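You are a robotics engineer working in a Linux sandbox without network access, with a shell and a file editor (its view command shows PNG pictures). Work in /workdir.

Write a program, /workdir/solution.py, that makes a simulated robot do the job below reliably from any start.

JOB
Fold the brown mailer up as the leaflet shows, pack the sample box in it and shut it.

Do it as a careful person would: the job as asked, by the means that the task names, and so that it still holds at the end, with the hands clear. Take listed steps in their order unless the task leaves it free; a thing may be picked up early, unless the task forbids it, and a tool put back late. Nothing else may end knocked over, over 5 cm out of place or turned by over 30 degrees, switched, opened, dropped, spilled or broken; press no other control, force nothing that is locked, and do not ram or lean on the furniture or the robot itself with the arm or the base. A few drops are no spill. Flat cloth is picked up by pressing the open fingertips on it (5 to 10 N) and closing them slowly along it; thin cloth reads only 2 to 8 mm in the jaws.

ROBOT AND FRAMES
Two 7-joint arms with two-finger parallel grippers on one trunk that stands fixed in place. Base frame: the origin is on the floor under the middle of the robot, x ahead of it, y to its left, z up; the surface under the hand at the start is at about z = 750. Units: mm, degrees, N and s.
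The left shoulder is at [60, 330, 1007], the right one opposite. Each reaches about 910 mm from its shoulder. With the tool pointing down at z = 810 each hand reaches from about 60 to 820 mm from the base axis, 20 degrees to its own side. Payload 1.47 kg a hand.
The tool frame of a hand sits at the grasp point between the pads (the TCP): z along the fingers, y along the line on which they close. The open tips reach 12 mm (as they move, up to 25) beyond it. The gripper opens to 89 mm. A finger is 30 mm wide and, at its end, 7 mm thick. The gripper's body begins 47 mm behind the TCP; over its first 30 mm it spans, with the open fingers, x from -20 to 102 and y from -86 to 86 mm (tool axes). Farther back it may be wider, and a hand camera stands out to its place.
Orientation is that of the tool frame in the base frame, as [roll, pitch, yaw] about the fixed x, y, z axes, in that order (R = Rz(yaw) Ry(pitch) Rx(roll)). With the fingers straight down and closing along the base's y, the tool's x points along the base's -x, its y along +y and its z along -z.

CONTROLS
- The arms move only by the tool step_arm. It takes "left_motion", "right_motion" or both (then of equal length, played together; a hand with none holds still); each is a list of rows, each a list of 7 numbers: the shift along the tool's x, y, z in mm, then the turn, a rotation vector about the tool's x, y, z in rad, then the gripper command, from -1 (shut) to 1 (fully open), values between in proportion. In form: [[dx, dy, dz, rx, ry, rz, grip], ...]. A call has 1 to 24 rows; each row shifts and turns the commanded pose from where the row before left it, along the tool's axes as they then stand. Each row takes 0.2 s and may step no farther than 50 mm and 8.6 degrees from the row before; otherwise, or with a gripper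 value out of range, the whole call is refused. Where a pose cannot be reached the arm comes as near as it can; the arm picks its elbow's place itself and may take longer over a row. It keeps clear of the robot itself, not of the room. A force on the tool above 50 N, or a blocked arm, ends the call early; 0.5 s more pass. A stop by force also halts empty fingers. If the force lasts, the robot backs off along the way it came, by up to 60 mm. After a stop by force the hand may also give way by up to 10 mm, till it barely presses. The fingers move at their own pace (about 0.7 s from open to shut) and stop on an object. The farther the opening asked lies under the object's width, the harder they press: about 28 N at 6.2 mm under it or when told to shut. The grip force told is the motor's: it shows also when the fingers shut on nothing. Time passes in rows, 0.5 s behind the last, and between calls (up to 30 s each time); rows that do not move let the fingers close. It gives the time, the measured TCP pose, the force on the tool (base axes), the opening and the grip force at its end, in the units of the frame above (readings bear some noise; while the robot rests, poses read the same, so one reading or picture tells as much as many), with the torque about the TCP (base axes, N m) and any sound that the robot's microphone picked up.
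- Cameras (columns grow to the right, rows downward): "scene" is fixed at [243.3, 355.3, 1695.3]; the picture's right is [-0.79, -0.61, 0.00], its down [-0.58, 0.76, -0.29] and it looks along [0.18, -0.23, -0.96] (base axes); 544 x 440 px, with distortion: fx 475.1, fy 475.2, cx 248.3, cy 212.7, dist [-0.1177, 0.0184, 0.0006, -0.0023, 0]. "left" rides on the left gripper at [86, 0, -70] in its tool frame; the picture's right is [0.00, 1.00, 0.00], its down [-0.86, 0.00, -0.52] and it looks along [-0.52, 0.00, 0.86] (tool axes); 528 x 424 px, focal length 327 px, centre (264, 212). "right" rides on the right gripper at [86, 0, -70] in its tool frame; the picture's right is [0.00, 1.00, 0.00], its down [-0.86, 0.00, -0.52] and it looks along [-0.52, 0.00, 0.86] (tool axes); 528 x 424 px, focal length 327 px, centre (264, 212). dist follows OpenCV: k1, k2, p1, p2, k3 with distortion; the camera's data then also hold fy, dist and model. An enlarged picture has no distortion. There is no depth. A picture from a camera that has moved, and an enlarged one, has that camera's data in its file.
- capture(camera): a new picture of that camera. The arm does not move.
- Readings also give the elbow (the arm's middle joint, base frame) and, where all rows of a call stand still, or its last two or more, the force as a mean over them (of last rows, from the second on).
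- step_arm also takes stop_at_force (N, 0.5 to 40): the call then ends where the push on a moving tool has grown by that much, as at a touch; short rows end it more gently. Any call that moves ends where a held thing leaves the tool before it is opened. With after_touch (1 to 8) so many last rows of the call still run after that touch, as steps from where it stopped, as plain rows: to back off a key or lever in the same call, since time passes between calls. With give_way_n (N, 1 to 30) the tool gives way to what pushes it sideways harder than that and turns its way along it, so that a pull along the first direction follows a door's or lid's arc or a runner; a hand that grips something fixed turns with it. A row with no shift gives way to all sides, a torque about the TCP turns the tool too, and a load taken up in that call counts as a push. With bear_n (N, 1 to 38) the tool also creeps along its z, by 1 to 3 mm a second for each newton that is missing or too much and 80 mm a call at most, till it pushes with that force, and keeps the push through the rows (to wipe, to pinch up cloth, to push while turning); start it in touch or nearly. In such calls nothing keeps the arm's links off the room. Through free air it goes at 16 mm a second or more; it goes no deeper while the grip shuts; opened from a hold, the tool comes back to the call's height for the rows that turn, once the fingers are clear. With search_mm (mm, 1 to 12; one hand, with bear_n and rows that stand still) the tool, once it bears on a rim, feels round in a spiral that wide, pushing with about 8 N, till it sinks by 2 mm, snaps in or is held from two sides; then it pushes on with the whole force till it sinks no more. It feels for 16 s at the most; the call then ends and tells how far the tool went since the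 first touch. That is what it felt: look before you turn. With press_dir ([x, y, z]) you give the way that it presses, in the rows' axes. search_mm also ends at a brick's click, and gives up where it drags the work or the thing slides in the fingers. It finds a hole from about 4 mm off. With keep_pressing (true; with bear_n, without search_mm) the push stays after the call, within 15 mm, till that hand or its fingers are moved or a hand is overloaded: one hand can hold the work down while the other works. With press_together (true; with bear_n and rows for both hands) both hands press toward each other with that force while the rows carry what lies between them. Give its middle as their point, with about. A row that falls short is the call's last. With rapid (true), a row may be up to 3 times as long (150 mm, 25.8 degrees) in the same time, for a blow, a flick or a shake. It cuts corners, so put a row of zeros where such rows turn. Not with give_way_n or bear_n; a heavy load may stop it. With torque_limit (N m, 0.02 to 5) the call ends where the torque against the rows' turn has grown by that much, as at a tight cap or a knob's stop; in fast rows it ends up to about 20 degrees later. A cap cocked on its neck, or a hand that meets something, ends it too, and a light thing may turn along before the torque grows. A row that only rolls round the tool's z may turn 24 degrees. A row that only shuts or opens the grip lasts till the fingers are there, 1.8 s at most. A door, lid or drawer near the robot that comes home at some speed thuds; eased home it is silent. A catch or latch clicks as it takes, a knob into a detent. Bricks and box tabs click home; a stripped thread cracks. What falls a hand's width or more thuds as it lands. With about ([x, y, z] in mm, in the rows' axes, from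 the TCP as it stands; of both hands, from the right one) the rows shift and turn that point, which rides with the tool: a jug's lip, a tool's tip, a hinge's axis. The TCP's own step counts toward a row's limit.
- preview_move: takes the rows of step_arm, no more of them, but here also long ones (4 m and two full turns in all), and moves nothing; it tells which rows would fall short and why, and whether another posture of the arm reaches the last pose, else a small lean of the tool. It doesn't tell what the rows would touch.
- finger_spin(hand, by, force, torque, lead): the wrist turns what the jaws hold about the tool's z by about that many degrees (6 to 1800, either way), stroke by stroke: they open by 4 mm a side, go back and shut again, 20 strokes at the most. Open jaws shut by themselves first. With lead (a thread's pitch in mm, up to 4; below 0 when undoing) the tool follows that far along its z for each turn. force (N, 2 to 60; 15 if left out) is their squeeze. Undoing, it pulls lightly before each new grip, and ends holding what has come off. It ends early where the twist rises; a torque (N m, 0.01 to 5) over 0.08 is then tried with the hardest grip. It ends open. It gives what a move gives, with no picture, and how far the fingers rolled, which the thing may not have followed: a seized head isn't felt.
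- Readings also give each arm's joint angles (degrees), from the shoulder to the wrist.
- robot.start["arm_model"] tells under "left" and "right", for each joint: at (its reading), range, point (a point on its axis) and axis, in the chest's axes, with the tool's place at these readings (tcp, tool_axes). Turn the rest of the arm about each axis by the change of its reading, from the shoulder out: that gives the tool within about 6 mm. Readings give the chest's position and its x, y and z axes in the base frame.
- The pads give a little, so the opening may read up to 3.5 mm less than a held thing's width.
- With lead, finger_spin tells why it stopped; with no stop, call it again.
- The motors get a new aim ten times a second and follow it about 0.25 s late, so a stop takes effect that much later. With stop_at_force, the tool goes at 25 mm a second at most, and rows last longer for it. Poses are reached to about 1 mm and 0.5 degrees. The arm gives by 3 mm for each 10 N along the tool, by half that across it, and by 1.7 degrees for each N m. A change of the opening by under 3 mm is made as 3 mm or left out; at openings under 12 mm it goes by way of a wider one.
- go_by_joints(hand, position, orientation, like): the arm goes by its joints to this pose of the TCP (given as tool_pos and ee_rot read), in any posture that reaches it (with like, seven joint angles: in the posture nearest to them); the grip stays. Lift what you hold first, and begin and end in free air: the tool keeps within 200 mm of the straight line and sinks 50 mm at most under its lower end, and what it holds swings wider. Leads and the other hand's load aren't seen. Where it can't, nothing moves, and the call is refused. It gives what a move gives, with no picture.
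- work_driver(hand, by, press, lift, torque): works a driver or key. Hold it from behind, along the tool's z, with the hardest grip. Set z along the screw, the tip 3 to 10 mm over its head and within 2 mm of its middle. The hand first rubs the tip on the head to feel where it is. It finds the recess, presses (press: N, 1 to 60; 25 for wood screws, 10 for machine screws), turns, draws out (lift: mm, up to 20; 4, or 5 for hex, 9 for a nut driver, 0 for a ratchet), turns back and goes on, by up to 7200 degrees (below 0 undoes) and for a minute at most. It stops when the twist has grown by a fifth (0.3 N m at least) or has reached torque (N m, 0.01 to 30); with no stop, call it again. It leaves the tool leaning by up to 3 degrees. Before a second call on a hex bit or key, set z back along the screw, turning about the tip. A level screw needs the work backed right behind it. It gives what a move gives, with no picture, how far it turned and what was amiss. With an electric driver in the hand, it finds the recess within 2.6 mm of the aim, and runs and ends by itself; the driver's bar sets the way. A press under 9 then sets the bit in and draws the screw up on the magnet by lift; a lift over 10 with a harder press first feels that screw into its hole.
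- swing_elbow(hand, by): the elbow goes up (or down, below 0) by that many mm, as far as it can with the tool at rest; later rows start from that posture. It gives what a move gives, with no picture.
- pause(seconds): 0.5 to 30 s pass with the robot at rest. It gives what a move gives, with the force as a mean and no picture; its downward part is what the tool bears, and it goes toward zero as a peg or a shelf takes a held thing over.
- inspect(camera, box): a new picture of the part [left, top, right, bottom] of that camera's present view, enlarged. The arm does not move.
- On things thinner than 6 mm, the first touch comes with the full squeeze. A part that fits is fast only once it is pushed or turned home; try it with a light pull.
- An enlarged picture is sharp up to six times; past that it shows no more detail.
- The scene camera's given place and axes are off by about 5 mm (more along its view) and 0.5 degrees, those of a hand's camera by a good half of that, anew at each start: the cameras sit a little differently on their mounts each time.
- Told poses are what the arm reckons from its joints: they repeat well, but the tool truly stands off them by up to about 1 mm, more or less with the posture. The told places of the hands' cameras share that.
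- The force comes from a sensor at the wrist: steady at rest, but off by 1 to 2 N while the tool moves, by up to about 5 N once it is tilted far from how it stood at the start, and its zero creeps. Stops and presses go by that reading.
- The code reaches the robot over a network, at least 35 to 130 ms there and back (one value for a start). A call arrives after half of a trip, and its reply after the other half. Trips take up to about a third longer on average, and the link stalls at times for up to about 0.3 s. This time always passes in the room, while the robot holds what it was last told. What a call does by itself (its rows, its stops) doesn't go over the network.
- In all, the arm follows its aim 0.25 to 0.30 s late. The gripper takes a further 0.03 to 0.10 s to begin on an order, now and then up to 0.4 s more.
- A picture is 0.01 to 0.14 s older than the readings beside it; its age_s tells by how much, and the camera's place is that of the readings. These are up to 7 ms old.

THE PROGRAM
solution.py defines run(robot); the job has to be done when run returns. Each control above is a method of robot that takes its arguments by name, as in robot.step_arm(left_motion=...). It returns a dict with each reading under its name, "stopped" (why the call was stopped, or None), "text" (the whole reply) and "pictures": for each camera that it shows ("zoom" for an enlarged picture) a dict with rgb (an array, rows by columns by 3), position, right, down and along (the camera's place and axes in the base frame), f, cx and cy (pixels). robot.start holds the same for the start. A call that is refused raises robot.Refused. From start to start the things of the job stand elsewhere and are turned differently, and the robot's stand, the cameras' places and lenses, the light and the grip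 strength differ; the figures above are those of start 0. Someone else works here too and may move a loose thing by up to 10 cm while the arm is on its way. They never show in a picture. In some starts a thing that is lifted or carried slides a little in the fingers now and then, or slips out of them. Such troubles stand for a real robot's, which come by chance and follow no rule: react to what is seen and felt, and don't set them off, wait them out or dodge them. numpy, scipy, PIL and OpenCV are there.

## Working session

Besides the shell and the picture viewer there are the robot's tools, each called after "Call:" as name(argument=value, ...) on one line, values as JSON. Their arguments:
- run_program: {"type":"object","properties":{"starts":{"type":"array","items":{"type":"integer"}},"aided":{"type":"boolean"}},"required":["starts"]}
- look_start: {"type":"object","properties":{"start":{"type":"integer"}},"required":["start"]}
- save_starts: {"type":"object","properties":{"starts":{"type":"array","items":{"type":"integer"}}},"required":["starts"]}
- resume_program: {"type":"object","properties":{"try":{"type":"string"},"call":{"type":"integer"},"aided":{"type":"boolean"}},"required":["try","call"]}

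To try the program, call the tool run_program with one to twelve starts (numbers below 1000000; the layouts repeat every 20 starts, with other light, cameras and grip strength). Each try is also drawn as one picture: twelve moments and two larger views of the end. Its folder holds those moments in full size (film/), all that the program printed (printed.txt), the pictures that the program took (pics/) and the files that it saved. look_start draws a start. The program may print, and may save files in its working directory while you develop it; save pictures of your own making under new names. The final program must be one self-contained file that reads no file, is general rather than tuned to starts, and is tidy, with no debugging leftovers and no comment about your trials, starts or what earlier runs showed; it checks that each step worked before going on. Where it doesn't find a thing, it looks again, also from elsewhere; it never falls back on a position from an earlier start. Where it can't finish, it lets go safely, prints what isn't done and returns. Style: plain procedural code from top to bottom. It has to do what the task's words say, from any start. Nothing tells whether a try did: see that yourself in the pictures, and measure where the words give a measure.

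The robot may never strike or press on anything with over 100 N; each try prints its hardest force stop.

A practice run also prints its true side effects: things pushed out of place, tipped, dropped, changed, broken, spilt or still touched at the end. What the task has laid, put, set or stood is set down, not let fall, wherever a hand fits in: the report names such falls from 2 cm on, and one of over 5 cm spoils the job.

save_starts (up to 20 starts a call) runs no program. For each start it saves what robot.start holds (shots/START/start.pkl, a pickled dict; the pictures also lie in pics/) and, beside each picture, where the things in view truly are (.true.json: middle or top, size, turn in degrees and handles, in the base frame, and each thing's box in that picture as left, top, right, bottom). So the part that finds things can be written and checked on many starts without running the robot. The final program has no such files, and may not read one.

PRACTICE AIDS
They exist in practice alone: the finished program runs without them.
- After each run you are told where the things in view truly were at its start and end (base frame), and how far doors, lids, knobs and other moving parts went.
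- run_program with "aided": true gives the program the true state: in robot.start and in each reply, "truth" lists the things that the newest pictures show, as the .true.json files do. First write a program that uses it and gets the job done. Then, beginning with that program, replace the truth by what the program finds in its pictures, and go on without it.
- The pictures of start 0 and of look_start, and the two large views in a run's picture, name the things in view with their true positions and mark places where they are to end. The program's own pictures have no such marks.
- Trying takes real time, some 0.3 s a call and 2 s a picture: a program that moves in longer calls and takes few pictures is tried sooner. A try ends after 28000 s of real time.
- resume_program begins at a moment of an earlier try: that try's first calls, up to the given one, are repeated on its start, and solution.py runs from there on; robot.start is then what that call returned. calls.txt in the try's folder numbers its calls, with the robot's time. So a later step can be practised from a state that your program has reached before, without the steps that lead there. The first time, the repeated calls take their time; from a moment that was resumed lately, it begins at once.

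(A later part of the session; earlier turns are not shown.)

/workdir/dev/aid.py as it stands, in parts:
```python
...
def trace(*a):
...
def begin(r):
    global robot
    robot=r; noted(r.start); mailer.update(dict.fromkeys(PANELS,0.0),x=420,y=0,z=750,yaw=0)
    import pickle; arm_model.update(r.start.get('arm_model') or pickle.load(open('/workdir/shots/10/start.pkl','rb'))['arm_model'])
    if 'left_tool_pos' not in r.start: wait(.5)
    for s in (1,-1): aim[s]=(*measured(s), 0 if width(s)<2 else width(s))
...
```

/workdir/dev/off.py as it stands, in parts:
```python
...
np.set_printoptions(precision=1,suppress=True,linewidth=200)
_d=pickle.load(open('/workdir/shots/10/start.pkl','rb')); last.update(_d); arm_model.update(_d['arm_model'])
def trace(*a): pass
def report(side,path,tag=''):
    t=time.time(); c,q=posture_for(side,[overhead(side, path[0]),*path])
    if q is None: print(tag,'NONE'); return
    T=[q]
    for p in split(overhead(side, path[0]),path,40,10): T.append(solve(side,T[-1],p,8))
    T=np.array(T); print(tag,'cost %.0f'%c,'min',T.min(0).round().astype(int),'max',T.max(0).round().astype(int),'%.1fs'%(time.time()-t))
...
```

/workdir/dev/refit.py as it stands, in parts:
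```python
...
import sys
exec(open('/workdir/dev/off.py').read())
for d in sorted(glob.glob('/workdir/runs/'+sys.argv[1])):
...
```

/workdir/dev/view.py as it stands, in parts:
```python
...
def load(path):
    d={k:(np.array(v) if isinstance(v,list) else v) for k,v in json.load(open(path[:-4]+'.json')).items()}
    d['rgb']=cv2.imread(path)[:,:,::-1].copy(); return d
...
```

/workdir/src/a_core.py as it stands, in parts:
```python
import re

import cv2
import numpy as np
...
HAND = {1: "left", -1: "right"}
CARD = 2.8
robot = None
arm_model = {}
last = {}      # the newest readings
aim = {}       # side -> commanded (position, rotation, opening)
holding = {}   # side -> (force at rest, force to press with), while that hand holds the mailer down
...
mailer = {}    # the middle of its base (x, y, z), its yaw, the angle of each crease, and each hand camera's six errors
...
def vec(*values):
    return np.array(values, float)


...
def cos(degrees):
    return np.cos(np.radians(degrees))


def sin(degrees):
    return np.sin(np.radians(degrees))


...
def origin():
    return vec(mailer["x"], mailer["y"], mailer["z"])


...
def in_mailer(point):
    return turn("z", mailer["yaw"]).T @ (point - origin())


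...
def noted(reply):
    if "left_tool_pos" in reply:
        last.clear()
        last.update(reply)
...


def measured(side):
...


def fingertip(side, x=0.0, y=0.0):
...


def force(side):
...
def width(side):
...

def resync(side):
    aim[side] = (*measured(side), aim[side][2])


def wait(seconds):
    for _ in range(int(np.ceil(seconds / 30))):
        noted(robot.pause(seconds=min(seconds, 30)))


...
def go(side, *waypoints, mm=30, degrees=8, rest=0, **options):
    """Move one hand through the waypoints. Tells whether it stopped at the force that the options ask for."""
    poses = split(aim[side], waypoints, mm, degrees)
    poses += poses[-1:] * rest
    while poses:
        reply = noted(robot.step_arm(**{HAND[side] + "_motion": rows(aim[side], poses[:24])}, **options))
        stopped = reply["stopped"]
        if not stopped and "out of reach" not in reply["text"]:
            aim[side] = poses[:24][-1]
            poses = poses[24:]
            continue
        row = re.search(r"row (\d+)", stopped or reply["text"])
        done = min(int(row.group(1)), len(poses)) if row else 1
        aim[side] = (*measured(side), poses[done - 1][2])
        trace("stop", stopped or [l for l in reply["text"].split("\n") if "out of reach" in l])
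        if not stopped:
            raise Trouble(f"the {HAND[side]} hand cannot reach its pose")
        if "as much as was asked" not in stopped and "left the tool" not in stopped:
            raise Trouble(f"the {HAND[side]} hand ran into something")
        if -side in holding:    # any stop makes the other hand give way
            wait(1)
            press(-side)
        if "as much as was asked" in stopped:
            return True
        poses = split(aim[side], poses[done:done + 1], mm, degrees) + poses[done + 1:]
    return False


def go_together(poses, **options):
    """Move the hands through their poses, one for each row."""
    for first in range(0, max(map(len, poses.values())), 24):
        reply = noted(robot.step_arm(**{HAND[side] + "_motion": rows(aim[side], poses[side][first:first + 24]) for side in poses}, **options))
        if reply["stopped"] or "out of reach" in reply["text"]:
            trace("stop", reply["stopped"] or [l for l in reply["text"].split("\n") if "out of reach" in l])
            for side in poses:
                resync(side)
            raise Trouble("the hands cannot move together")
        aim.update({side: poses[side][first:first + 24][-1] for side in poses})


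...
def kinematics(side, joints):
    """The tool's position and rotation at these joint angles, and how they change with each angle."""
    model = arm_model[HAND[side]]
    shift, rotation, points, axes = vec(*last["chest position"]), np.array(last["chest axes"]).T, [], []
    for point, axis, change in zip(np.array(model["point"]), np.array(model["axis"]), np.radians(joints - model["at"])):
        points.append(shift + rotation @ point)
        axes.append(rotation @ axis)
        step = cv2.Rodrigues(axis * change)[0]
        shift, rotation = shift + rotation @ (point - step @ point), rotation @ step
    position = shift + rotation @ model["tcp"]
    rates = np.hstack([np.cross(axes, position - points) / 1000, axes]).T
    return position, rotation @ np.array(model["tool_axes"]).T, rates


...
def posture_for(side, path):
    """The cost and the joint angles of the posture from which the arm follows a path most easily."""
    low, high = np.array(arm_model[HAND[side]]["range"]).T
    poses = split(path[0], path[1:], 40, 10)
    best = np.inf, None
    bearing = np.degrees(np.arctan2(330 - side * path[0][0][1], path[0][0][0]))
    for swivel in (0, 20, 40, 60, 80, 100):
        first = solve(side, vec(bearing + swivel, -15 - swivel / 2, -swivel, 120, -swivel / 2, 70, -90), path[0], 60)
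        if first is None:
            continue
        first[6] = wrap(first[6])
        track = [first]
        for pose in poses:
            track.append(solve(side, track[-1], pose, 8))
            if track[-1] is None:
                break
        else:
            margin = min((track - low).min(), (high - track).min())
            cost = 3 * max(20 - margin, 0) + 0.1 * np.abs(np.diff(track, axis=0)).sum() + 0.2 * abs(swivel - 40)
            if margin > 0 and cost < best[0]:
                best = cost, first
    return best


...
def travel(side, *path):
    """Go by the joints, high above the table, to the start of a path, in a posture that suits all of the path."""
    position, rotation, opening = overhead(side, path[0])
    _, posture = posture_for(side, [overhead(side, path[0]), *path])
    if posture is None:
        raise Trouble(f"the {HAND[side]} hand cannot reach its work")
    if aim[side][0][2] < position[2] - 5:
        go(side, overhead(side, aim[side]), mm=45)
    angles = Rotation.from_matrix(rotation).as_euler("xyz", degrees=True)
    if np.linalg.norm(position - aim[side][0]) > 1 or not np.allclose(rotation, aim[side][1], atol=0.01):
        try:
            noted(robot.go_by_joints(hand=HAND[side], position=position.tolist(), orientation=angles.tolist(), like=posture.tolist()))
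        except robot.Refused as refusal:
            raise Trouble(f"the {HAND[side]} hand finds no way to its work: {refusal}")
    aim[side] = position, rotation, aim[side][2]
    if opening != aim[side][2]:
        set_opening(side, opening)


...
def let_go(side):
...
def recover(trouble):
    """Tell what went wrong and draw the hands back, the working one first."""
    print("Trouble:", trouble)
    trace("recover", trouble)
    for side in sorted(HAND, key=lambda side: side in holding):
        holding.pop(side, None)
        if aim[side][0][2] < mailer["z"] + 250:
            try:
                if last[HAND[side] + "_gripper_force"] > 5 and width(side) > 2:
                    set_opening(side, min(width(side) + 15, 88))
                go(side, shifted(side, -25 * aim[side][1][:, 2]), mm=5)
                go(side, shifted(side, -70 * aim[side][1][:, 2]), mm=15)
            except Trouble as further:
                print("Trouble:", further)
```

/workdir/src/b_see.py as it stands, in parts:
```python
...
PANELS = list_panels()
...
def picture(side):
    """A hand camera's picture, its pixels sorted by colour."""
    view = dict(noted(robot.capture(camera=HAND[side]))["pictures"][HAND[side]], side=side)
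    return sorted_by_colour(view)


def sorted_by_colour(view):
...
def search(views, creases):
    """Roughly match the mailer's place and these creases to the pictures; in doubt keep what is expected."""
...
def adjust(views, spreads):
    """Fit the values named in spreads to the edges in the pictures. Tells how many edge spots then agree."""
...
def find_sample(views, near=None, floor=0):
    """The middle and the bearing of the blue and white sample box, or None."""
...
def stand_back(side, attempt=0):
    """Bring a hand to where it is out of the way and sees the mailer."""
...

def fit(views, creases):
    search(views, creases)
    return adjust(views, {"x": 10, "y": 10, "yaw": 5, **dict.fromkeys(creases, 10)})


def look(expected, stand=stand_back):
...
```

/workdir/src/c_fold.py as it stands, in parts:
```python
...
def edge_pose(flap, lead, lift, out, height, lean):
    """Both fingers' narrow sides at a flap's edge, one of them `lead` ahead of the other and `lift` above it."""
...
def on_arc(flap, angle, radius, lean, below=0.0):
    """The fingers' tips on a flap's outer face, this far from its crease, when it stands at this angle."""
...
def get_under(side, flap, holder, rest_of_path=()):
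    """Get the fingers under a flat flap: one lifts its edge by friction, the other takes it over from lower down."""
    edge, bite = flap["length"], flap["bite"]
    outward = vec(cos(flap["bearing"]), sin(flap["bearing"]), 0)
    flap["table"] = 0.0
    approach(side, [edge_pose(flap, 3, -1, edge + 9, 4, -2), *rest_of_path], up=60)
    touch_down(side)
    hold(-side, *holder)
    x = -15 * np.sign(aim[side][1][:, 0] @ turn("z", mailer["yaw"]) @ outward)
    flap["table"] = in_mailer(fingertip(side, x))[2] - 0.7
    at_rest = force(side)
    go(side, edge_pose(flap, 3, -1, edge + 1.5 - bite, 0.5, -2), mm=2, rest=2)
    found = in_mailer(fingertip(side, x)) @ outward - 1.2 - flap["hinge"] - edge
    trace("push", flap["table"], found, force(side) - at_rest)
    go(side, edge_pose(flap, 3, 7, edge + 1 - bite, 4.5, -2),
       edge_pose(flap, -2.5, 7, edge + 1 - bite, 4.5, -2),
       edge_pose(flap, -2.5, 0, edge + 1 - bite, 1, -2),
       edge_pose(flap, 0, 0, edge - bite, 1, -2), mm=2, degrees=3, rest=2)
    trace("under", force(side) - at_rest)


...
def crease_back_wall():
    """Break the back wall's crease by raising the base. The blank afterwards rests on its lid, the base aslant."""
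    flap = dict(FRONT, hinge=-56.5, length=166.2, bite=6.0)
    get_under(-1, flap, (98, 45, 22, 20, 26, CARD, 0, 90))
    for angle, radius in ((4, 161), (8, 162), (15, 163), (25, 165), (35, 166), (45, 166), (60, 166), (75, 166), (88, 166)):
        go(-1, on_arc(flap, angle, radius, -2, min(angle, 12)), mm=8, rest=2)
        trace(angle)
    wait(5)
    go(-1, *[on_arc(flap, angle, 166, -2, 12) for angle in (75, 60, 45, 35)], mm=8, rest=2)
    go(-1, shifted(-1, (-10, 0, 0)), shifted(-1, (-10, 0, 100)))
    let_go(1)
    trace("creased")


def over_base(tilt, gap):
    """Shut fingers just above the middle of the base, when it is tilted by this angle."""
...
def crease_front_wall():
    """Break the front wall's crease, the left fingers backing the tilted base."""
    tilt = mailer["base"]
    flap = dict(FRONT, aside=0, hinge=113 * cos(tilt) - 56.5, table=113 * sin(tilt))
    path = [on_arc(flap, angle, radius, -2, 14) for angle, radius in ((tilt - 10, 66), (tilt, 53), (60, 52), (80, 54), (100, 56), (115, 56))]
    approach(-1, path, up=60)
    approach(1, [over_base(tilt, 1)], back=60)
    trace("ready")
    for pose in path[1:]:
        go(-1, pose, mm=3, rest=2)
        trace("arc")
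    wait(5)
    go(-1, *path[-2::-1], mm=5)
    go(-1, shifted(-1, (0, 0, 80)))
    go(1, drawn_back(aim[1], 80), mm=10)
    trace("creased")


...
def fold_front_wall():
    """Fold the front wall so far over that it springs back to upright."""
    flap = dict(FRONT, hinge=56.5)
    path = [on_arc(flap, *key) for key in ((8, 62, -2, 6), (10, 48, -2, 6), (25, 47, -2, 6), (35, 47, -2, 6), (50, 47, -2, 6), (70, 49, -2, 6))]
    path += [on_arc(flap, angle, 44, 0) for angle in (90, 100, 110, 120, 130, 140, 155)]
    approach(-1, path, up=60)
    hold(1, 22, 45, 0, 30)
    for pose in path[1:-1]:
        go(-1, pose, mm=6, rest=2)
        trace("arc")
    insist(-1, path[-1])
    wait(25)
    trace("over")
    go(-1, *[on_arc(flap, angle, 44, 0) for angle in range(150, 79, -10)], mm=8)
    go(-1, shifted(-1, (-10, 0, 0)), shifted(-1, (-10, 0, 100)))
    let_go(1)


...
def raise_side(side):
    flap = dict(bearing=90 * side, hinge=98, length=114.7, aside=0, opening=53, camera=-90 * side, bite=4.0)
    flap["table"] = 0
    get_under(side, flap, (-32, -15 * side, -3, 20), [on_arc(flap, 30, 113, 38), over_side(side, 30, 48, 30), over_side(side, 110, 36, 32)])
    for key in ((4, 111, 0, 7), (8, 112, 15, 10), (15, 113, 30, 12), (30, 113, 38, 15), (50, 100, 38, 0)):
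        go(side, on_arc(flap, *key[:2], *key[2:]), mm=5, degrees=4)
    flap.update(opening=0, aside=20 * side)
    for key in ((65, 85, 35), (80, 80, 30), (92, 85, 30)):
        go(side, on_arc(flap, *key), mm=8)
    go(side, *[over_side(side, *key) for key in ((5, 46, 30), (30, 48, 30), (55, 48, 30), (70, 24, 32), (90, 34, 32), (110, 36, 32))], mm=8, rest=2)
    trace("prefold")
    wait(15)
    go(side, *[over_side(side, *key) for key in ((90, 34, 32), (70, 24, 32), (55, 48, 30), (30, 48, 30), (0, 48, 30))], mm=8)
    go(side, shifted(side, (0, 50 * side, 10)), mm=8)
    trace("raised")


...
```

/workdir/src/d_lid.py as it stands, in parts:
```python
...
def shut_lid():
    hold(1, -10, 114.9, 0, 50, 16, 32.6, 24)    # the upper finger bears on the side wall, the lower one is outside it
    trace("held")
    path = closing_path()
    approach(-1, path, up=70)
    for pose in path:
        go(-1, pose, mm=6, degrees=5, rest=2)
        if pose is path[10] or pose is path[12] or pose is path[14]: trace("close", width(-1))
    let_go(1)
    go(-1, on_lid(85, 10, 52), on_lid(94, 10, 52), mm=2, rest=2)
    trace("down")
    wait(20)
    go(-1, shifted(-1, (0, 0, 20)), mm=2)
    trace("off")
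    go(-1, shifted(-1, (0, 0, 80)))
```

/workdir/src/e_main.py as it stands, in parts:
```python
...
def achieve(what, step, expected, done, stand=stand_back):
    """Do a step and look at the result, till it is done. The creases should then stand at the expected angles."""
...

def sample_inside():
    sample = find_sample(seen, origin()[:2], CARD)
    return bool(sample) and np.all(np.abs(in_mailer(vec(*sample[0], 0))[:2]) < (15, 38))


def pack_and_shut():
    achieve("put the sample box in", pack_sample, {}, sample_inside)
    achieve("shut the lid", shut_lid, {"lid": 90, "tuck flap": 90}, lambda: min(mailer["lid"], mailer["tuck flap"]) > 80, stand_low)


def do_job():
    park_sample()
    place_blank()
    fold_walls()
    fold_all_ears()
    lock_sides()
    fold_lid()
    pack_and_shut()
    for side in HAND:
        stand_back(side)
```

Call:
resume_program(try="067_start55", call=167, aided=true)

```text
start 55: the program ran to its end; ended at 613 s after 116 calls; force stops 0; side effects: none; picture: runs/068_start55/film.png
truly, at the start (base frame, mm): brown mailer middle [548.0, 136.0, 751.0], turned -35.0 degrees; sample box middle [529.0, -91.0, 763.0], turned -50.0 degrees; brown mailer inside top [550.0, 140.0, 753.0], turned -35.0 degrees; brown mailer front wall middle [501.0, 68.0, 751.0], turned to 0.0 degrees (shut 90.0, open 0.0); brown mailer right front ear middle [600.0, 1.0, 751.0], turned to -0.0 degrees (shut 90.0, open 0.0); brown mailer left inner wall middle [396.0, 241.0, 751.0], turned to 0.0 degrees (shut 90.0, open 0.0); brown mailer left wall top middle [420.0, 224.0, 751.0], turned to 0.0 degrees (shut 90.0, open 0.0); brown mailer left front ear middle [403.0, 137.0, 751.0], turned to -0.0 degrees (shut 90.0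, open 0.0); brown mailer left outer wall middle [445.0, 207.0, 751.0], turned to -0.0 degrees (shut 90.0, open 0.0); brown mailer left back ear middle [496.0, 271.0, 751.0], turned to 0.0 degrees (shut 90.0, open 0.0); brown mailer right outer wall middle [651.0, 65.0, 751.0], turned to -0.0 degrees (shut 90.0, open 0.0); brown mailer right wall top middle [675.0, 48.0, 751.0], turned to 0.0 degrees (shut 90.0, open 0.0); brown mailer right inner wall middle [699.0, 32.0, 751.0], turned to 0.0 degrees (shut 90.0, open 0.0); brown mailer left lid wing middle [555.0, 333.0, 751.0], turned to 0.0 degrees (shut 90.0, open 0.0); brown mailer back wall middle [595.0, 205.0, 751.0], turned to -0.0 degrees (shut 90.0, open 0.0); brown mailer right back ear middle [693.0, 136.0, 751.0], turned to 0.0 degrees (shut 90.0, open 0.0)
truly, at the end (base frame, mm): brown mailer middle [436.0, -3.0, 752.0], turned -88.0 degrees; sample box middle [400.0, -410.0, 763.0], turned -90.0 degrees; brown mailer inside top [440.0, -3.0, 753.0], turned -88.0 degrees; brown mailer left lid wing middle [481.0, 105.0, 861.0], turned to 0.3 degrees (shut 90.0, open 0.0); brown mailer right lid wing middle [489.0, -107.0, 860.0], turned to 0.1 degrees (shut 90.0, open 0.0); brown mailer tuck flap middle [479.0, -2.0, 937.0], turned to -0.0 degrees (shut 90.0, open 0.0); brown mailer right front ear middle [370.0, -120.0, 777.0], turned to -37.0 degrees (shut 90.0, open 0.0); brown mailer left front ear middle [361.0, 109.0, 777.0], turned to -37.0 degrees (shut 90.0, open 0.0); brown mailer lid middle [485.0, -1.0, 859.0], turned to 0.5 degrees (shut 90.0, open 0.0); brown mailer left inner wall middle [429.0, 181.0, 751.0], turned to 0.7 degrees (shut 90.0, open 0.0); brown mailer left wall top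 middle [430.0, 152.0, 752.0], turned to -0.7 degrees (shut 90.0, open 0.0); brown mailer right inner wall middle [443.0, -187.0, 752.0], turned to 0.2 degrees (shut 90.0, open 0.0); brown mailer left back ear middle [499.0, 115.0, 778.0], turned to -30.9 degrees (shut 90.0, open 0.0); brown mailer right wall top middle [442.0, -158.0, 752.0], turned to 0.3 degrees (shut 90.0, open 0.0); brown mailer left outer wall middle [431.0, 122.0, 752.0], turned to 0.1 degrees (shut 90.0, open 0.0); brown mailer right back ear middle [508.0, -117.0, 777.0], turned to -30.9 degrees (shut 90.0, open 0.0)
truly, parts that move: brown mailer front wall turns from 90 (shut) to 0 (open) degrees: 0 at the start, 0 to 156.8 on the way, 91.8 at the end; brown mailer right front ear turns from 90 (shut) to 0 (open) degrees: -0 at the start, -65.7 to -0 on the way, -37 at the end; brown mailer left inner wall turns from 90 (shut) to 0 (open) degrees: 0 at the start, 0 to 0.9 on the way, 0.7 at the end; brown mailer left wall top turns from 90 (shut) to 0 (open) degrees: 0 at the start, -0.8 to 0.6 on the way, -0.7 at the end; brown mailer left front ear turns from 90 (shut) to 0 (open) degrees: -0 at the start, -65.7 to -0 on the way, -37 at the end; brown mailer left outer wall turns from 90 (shut) to 0 (open) degrees: -0 at the start, -0 to 1.2 on the way, 0.1 at the end; brown mailer left back ear turns from 90 (shut) to 0 (open) degrees: 0 at the start, -56.6 to 0.3 on the way, -30.9 at the end; brown mailer right outer wall turns from 90 (shut) to 0 (open) degrees: -0 at the start, -0 to 0.4 on the way, 0 at the end
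```

```bash
cd /workdir; dev/l 140 | head -60
```

```text
runs/068_start55
restored 336.4 336.4
44.9
336s STEP crease the front wall d15,0,41,-1 tilt45|F=1 B=44|L0.6,0.2,0.6 R-0.5,-0.5,0.7
358s ready d15,0,41,-1 tilt45|F=1 B=44|R0.2,-0.4,0.9
360s arc d17,0,41,-1 tilt45|F=1 B=44|
362s arc d21,0,42,-1 tilt47|F=5 B=47|L3.5,-0.6,2.5 R-3.8,-1.1,1.9
365s arc d23,0,45,-1 tilt51|F=14 B=50|L7.2,0.0,5.2 R-7.3,-1.4,3.9
367s arc d23,0,44,-1 tilt50|F=39 B=49|L6.0,0.3,4.7 R-5.2,-0.3,2.9
369s arc d22,0,44,-1 tilt49|F=62 B=49|L5.3,0.4,4.1 R-5.7,-1.0,4.6
383s creased d18,0,41,0 tilt45|F=35 B=44|L0.8,-0.1,0.4
396s look01 442 d14.8,0.3,40.6,-0.5 F=26/35 B=-0/44
396s STEP tip the blank onto its base d15,0,41,-1 tilt45|F=35 B=44|L0.6,0.1,0.6 R-0.3,-0.4,0.8
413s tipped d-2,0,-0,-1|F=34 B=41|R-0.4,-0.6,0.8
426s look02 398 d0.1,0.4,-0.4,-0.6 F=35/34 B=41
-0.4
426s STEP fold the front wall up d0,0,-0,-1|F=34|R-0.4,-0.4,0.6
454s arc d0,0,-0,-1|F=34 B=41|L-1.6,1.9,24.1 R0.2,-0.1,0.9
456s arc d0,0,-0,-1|F=41 B=41|L-1.5,1.9,24.0 R-1.0,-0.4,0.3
457s arc d0,0,-0,-1|F=46 B=41|L-1.4,1.8,23.9 R-1.6,-0.7,-0.1
459s arc d0,0,-0,-1|F=57 B=41|L-1.4,1.8,23.9 R-2.6,-0.4,-0.5
461s arc d0,0,-0,-1|F=72 B=41|L-1.3,1.6,23.8 R-3.8,0.2,-0.5
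462s arc d0,0,-0,-1|F=90 B=41|L-1.2,1.5,23.7 R-4.0,-0.5,-1.2
464s arc d0,0,-0,-1|F=99 B=41|L-1.1,1.4,23.7 R-4.7,-0.7,-1.2
465s arc d0,0,-0,-1|F=109 B=41|L-0.9,1.2,23.5 R-4.6,-0.9,-0.1
467s arc d0,0,-0,-1|F=119 B=41|L-0.8,1.2,23.4 R-4.0,-1.3,1.0
468s arc d0,0,-0,-1|F=129 B=41|L-0.8,1.1,23.4 R-4.2,-0.8,1.6
470s arc d0,0,-0,-1|F=137 B=41 lFE=-4 rFE=-4|L-0.6,1.1,23.3 R-6.0,-1.7,4.1
498s over d1,0,-0,-1|F=157 B=41 lFE=-66 rFE=-66|L-0.1,0.9,23.1 R-4.6,-1.1,6.2
  ! stopped in row 4 (right hand): the held thing left the tool; the commanded pose is now the measured one
524s look03 476 d-0.3,0.8,-0.4,-1.3 F=94/94 B=41 lFE=-36/-37 rFE=-36/-37
524s STEP fold the back wall up d-0,1,-0,-1|F=94 lFE=-37 rFE=-37|L0.5,-0.2,0.6
592s held d-0,1,-0,-1|F=92 B=155 Lid=-3 lFE=-37 rFE=-37|L0.2,0.7,23.6 R1.2,-2.7,13.3
613s look04 493 d-0.2,0.8,0.6,-1.2 F=91 B=94 lFE=-36/-37 lBE=-30/-31 rFE=-36/-37 rBE=-30/-31
```

```bash
cd /workdir; python - <<'E'
import re
def edit(f,*pairs):
    s=open(f).read()
    for a,b in pairs:
        assert a in s,(f,a)
        s=s.replace(a,b)
    open(f,'w').write(s)
edit('src/a_core.py',
('import re\n\nimport cv2','''"""Fold the mailer, pack the sample box in it and shut it.

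Lengths are in mm, angles in degrees. A side is 1 (left) or -1 (right). A waypoint is a hand's position, rotation
and opening. The mailer's frame has its origin under the middle of the base, u toward the lid and v to the left.
"""
import re

import cv2'''),
('CARD = 2.8\nrobot = None\narm_model = {}\n','CARD = 2.8           # the card\'s thickness\nTABLE_HEIGHT = 750\n\nmachine = None\n'),
('robot.step_arm','machine.step_arm'),('robot.pause','machine.pause'),('robot.go_by_joints','machine.go_by_joints'),('robot.Refused','machine.Refused'),
('model = arm_model[HAND[side]]','model = machine.start["arm_model"][HAND[side]]'),
('np.array(arm_model[HAND[side]]["range"])','np.array(machine.start["arm_model"][HAND[side]]["range"])'),
('''def resync(side):
    aim[side] = (*measured(side), aim[side][2])


''',''),
('''            for side in poses:
                resync(side)
''','''            aim.update({side: (*measured(side), aim[side][2]) for side in poses})
'''),
('''    for _ in range(int(np.ceil(seconds / 30))):
        noted(machine.pause(seconds=min(seconds, 30)))''','''    noted(machine.pause(seconds=seconds))'''),
('''            except Trouble as further:
                print("Trouble:", further)
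''','''            except Trouble as further:
                print("Trouble:", further)
'''))
edit('src/b_see.py',('robot.capture','machine.capture'),
('''    view = dict(noted(machine.capture(camera=HAND[side]))["pictures"][HAND[side]], side=side)
    return sorted_by_colour(view)
''','''    return sorted_by_colour(dict(noted(machine.capture(camera=HAND[side]))["pictures"][HAND[side]], side=side))
'''),
('''def fit(views, creases):
    search(views, creases)
    return adjust(views, {"x": 10, "y": 10, "yaw": 5, **dict.fromkeys(creases, 10)})
''','''def fit(views, creases):
    """Fit the mailer's place and these creases to the pictures. Tells how many edge spots agree."""
    search(views, creases)
    return adjust(views, {"x": 10, "y": 10, "yaw": 5, **dict.fromkeys(creases, 10)})
'''),
('''        for side in HAND:
            stand(side, attempt)
        wait(0.5)
''','''        try:
            for side in HAND:
                stand(side, attempt)
        except Trouble as trouble:
            recover(trouble)
            continue
        wait(0.5)
'''))
edit('src/c_fold.py',
('''    found = in_mailer(fingertip(side, x)) @ outward - 1.2 - flap["hinge"] - edge
    trace("push", flap["table"], found, force(side) - at_rest)
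''','''    trace("push", flap["table"])
'''),
('''    at_rest = force(side)
    go(side, edge_pose(flap, 3, -1, edge + 1.5''','''    go(side, edge_pose(flap, 3, -1, edge + 1.5'''),
('trace("under", force(side) - at_rest)','trace("under")'),
('    flap["table"] = 0.0\n',''),
('''camera=-90 * side, bite=4.0)
    flap["table"] = 0
''','''camera=-90 * side, table=0, bite=4.0)
'''),
('''rest=2)
        trace(angle)
    wait(5)''','''rest=2)
    trace("up")
    wait(5)'''),
('''    trace("ready")
    for pose in path[1:]:
        go(-1, pose, mm=3, rest=2)
        trace("arc")
''','''    go(-1, *path[1:], mm=3, rest=2)
    trace("bent")
'''),
('''    for pose in path[1:-1]:
        go(-1, pose, mm=6, rest=2)
        trace("arc")
''','''    go(-1, *path[1:-1], mm=5, rest=2)
'''),
('on_arc(flap, *key[:2], *key[2:])','on_arc(flap, *key)'))
edit('src/d_lid.py',('''        if pose is path[10] or pose is path[12] or pose is path[14]: trace("close", width(-1))
    let_go(1)''','''    trace("close", width(-1))
    let_go(1)'''))
s=open('src/e_main.py').read()
s=s[:s.index('def sample_inside')]+'''def sample_inside():
    """Whether the latest pictures show the sample box on the base, clear of where the wings and the tuck flap go."""
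    sample = find_sample(seen, origin()[:2], CARD)
    if not sample:
        return False
    u, v, _ = np.abs(in_mailer(vec(*sample[0], 0)))
    along, across = abs(cos(sample[1] - mailer["yaw"])), abs(sin(sample[1] - mailer["yaw"]))
    return u + 55 * along + 26 * across < 51 and v + 55 * across + 26 * along < 87


def pack():
    achieve("put the sample box in", pack_sample, {}, sample_inside)


def shut():
    achieve("shut the lid", shut_lid, {"lid": 90, "tuck flap": 90}, lambda: min(mailer["lid"], mailer["tuck flap"]) > 80, stand_low)
    for side in HAND:
        stand_back(side)


STAGES = (("set the sample box aside", park_sample), ("square up the blank", place_blank), ("fold the walls up", fold_walls),
          ("fold the ears in", fold_all_ears), ("lock the sides", lock_sides), ("fold the wings and the tuck flap", fold_lid),
          ("pack the sample box", pack), ("shut the mailer", shut))


def run(robot):
    global machine
    machine = robot
    noted(robot.start)
    holding.clear()
    aim.update({side: (*measured(side), width(side)) for side in HAND})
    mailer.clear()
    mailer.update(dict.fromkeys(PANELS, 0.0), x=0, y=0, z=TABLE_HEIGHT, yaw=0)
    for number, (_, stage) in enumerate(STAGES):
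        try:
            stage()
        except (Trouble, robot.Refused) as trouble:
            recover(trouble)
            print("Not done:", ", ".join(what for what, _ in STAGES[number:]))
            return
    print("The mailer is folded, packed and shut.")
'''
open('src/e_main.py','w').write(s)
edit('dev/aid.py',('''    global robot
    robot=r; noted(r.start)''','''    global robot,machine
    robot=machine=r; noted(r.start)'''),
('''arm_model.update(r.start.get('arm_model') or pickle.load(open('/workdir/shots/10/start.pkl','rb'))['arm_model'])''','''r.start.setdefault('arm_model',pickle.load(open('/workdir/shots/10/start.pkl','rb'))['arm_model'])'''))
open('dev/aid.py','a').write('do_job=run\n')
edit('dev/off.py',("arm_model.update(_d['arm_model'])","import types; machine=types.SimpleNamespace(start=_d)"))
E
cat > dev/final <<'E'
#!/bin/bash
# builds the shipped program: the sources without the logging lines
cd /workdir; cat src/a_core.py src/b_*.py src/c_*.py src/d_*.py src/e_*.py | grep -vE '^\s*(trace|keep|compare)\(' > ${1:-solution.py}; python -m py_compile ${1:-solution.py} && python -m pyflakes ${1:-solution.py} 2>/dev/null; grep -nE 'trace|compare\(|keep\(|truth' ${1:-solution.py}; wc -l ${1:-solution.py}
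E
chmod +x dev/final; dev/final /tmp/final.py; cat dev/refit.py | head -5; echo "do_job(r)" | dev/mk; python -c "
exec(open('/workdir/dev/off.py').read()); report(1,[over_base(43,1)])"
```

```text
1199 /tmp/final.py
# usage: python dev/refit.py 'glob of run dirs' : refit all saved looks with the present code
import sys
exec(open('/workdir/dev/off.py').read())
for d in sorted(glob.glob('/workdir/runs/'+sys.argv[1])):
    out=[]
 cost 9 min [ 61  31 -51  78  48  88  -8] max [ 64  44 -45  95  56 110   9] 0.0s
```

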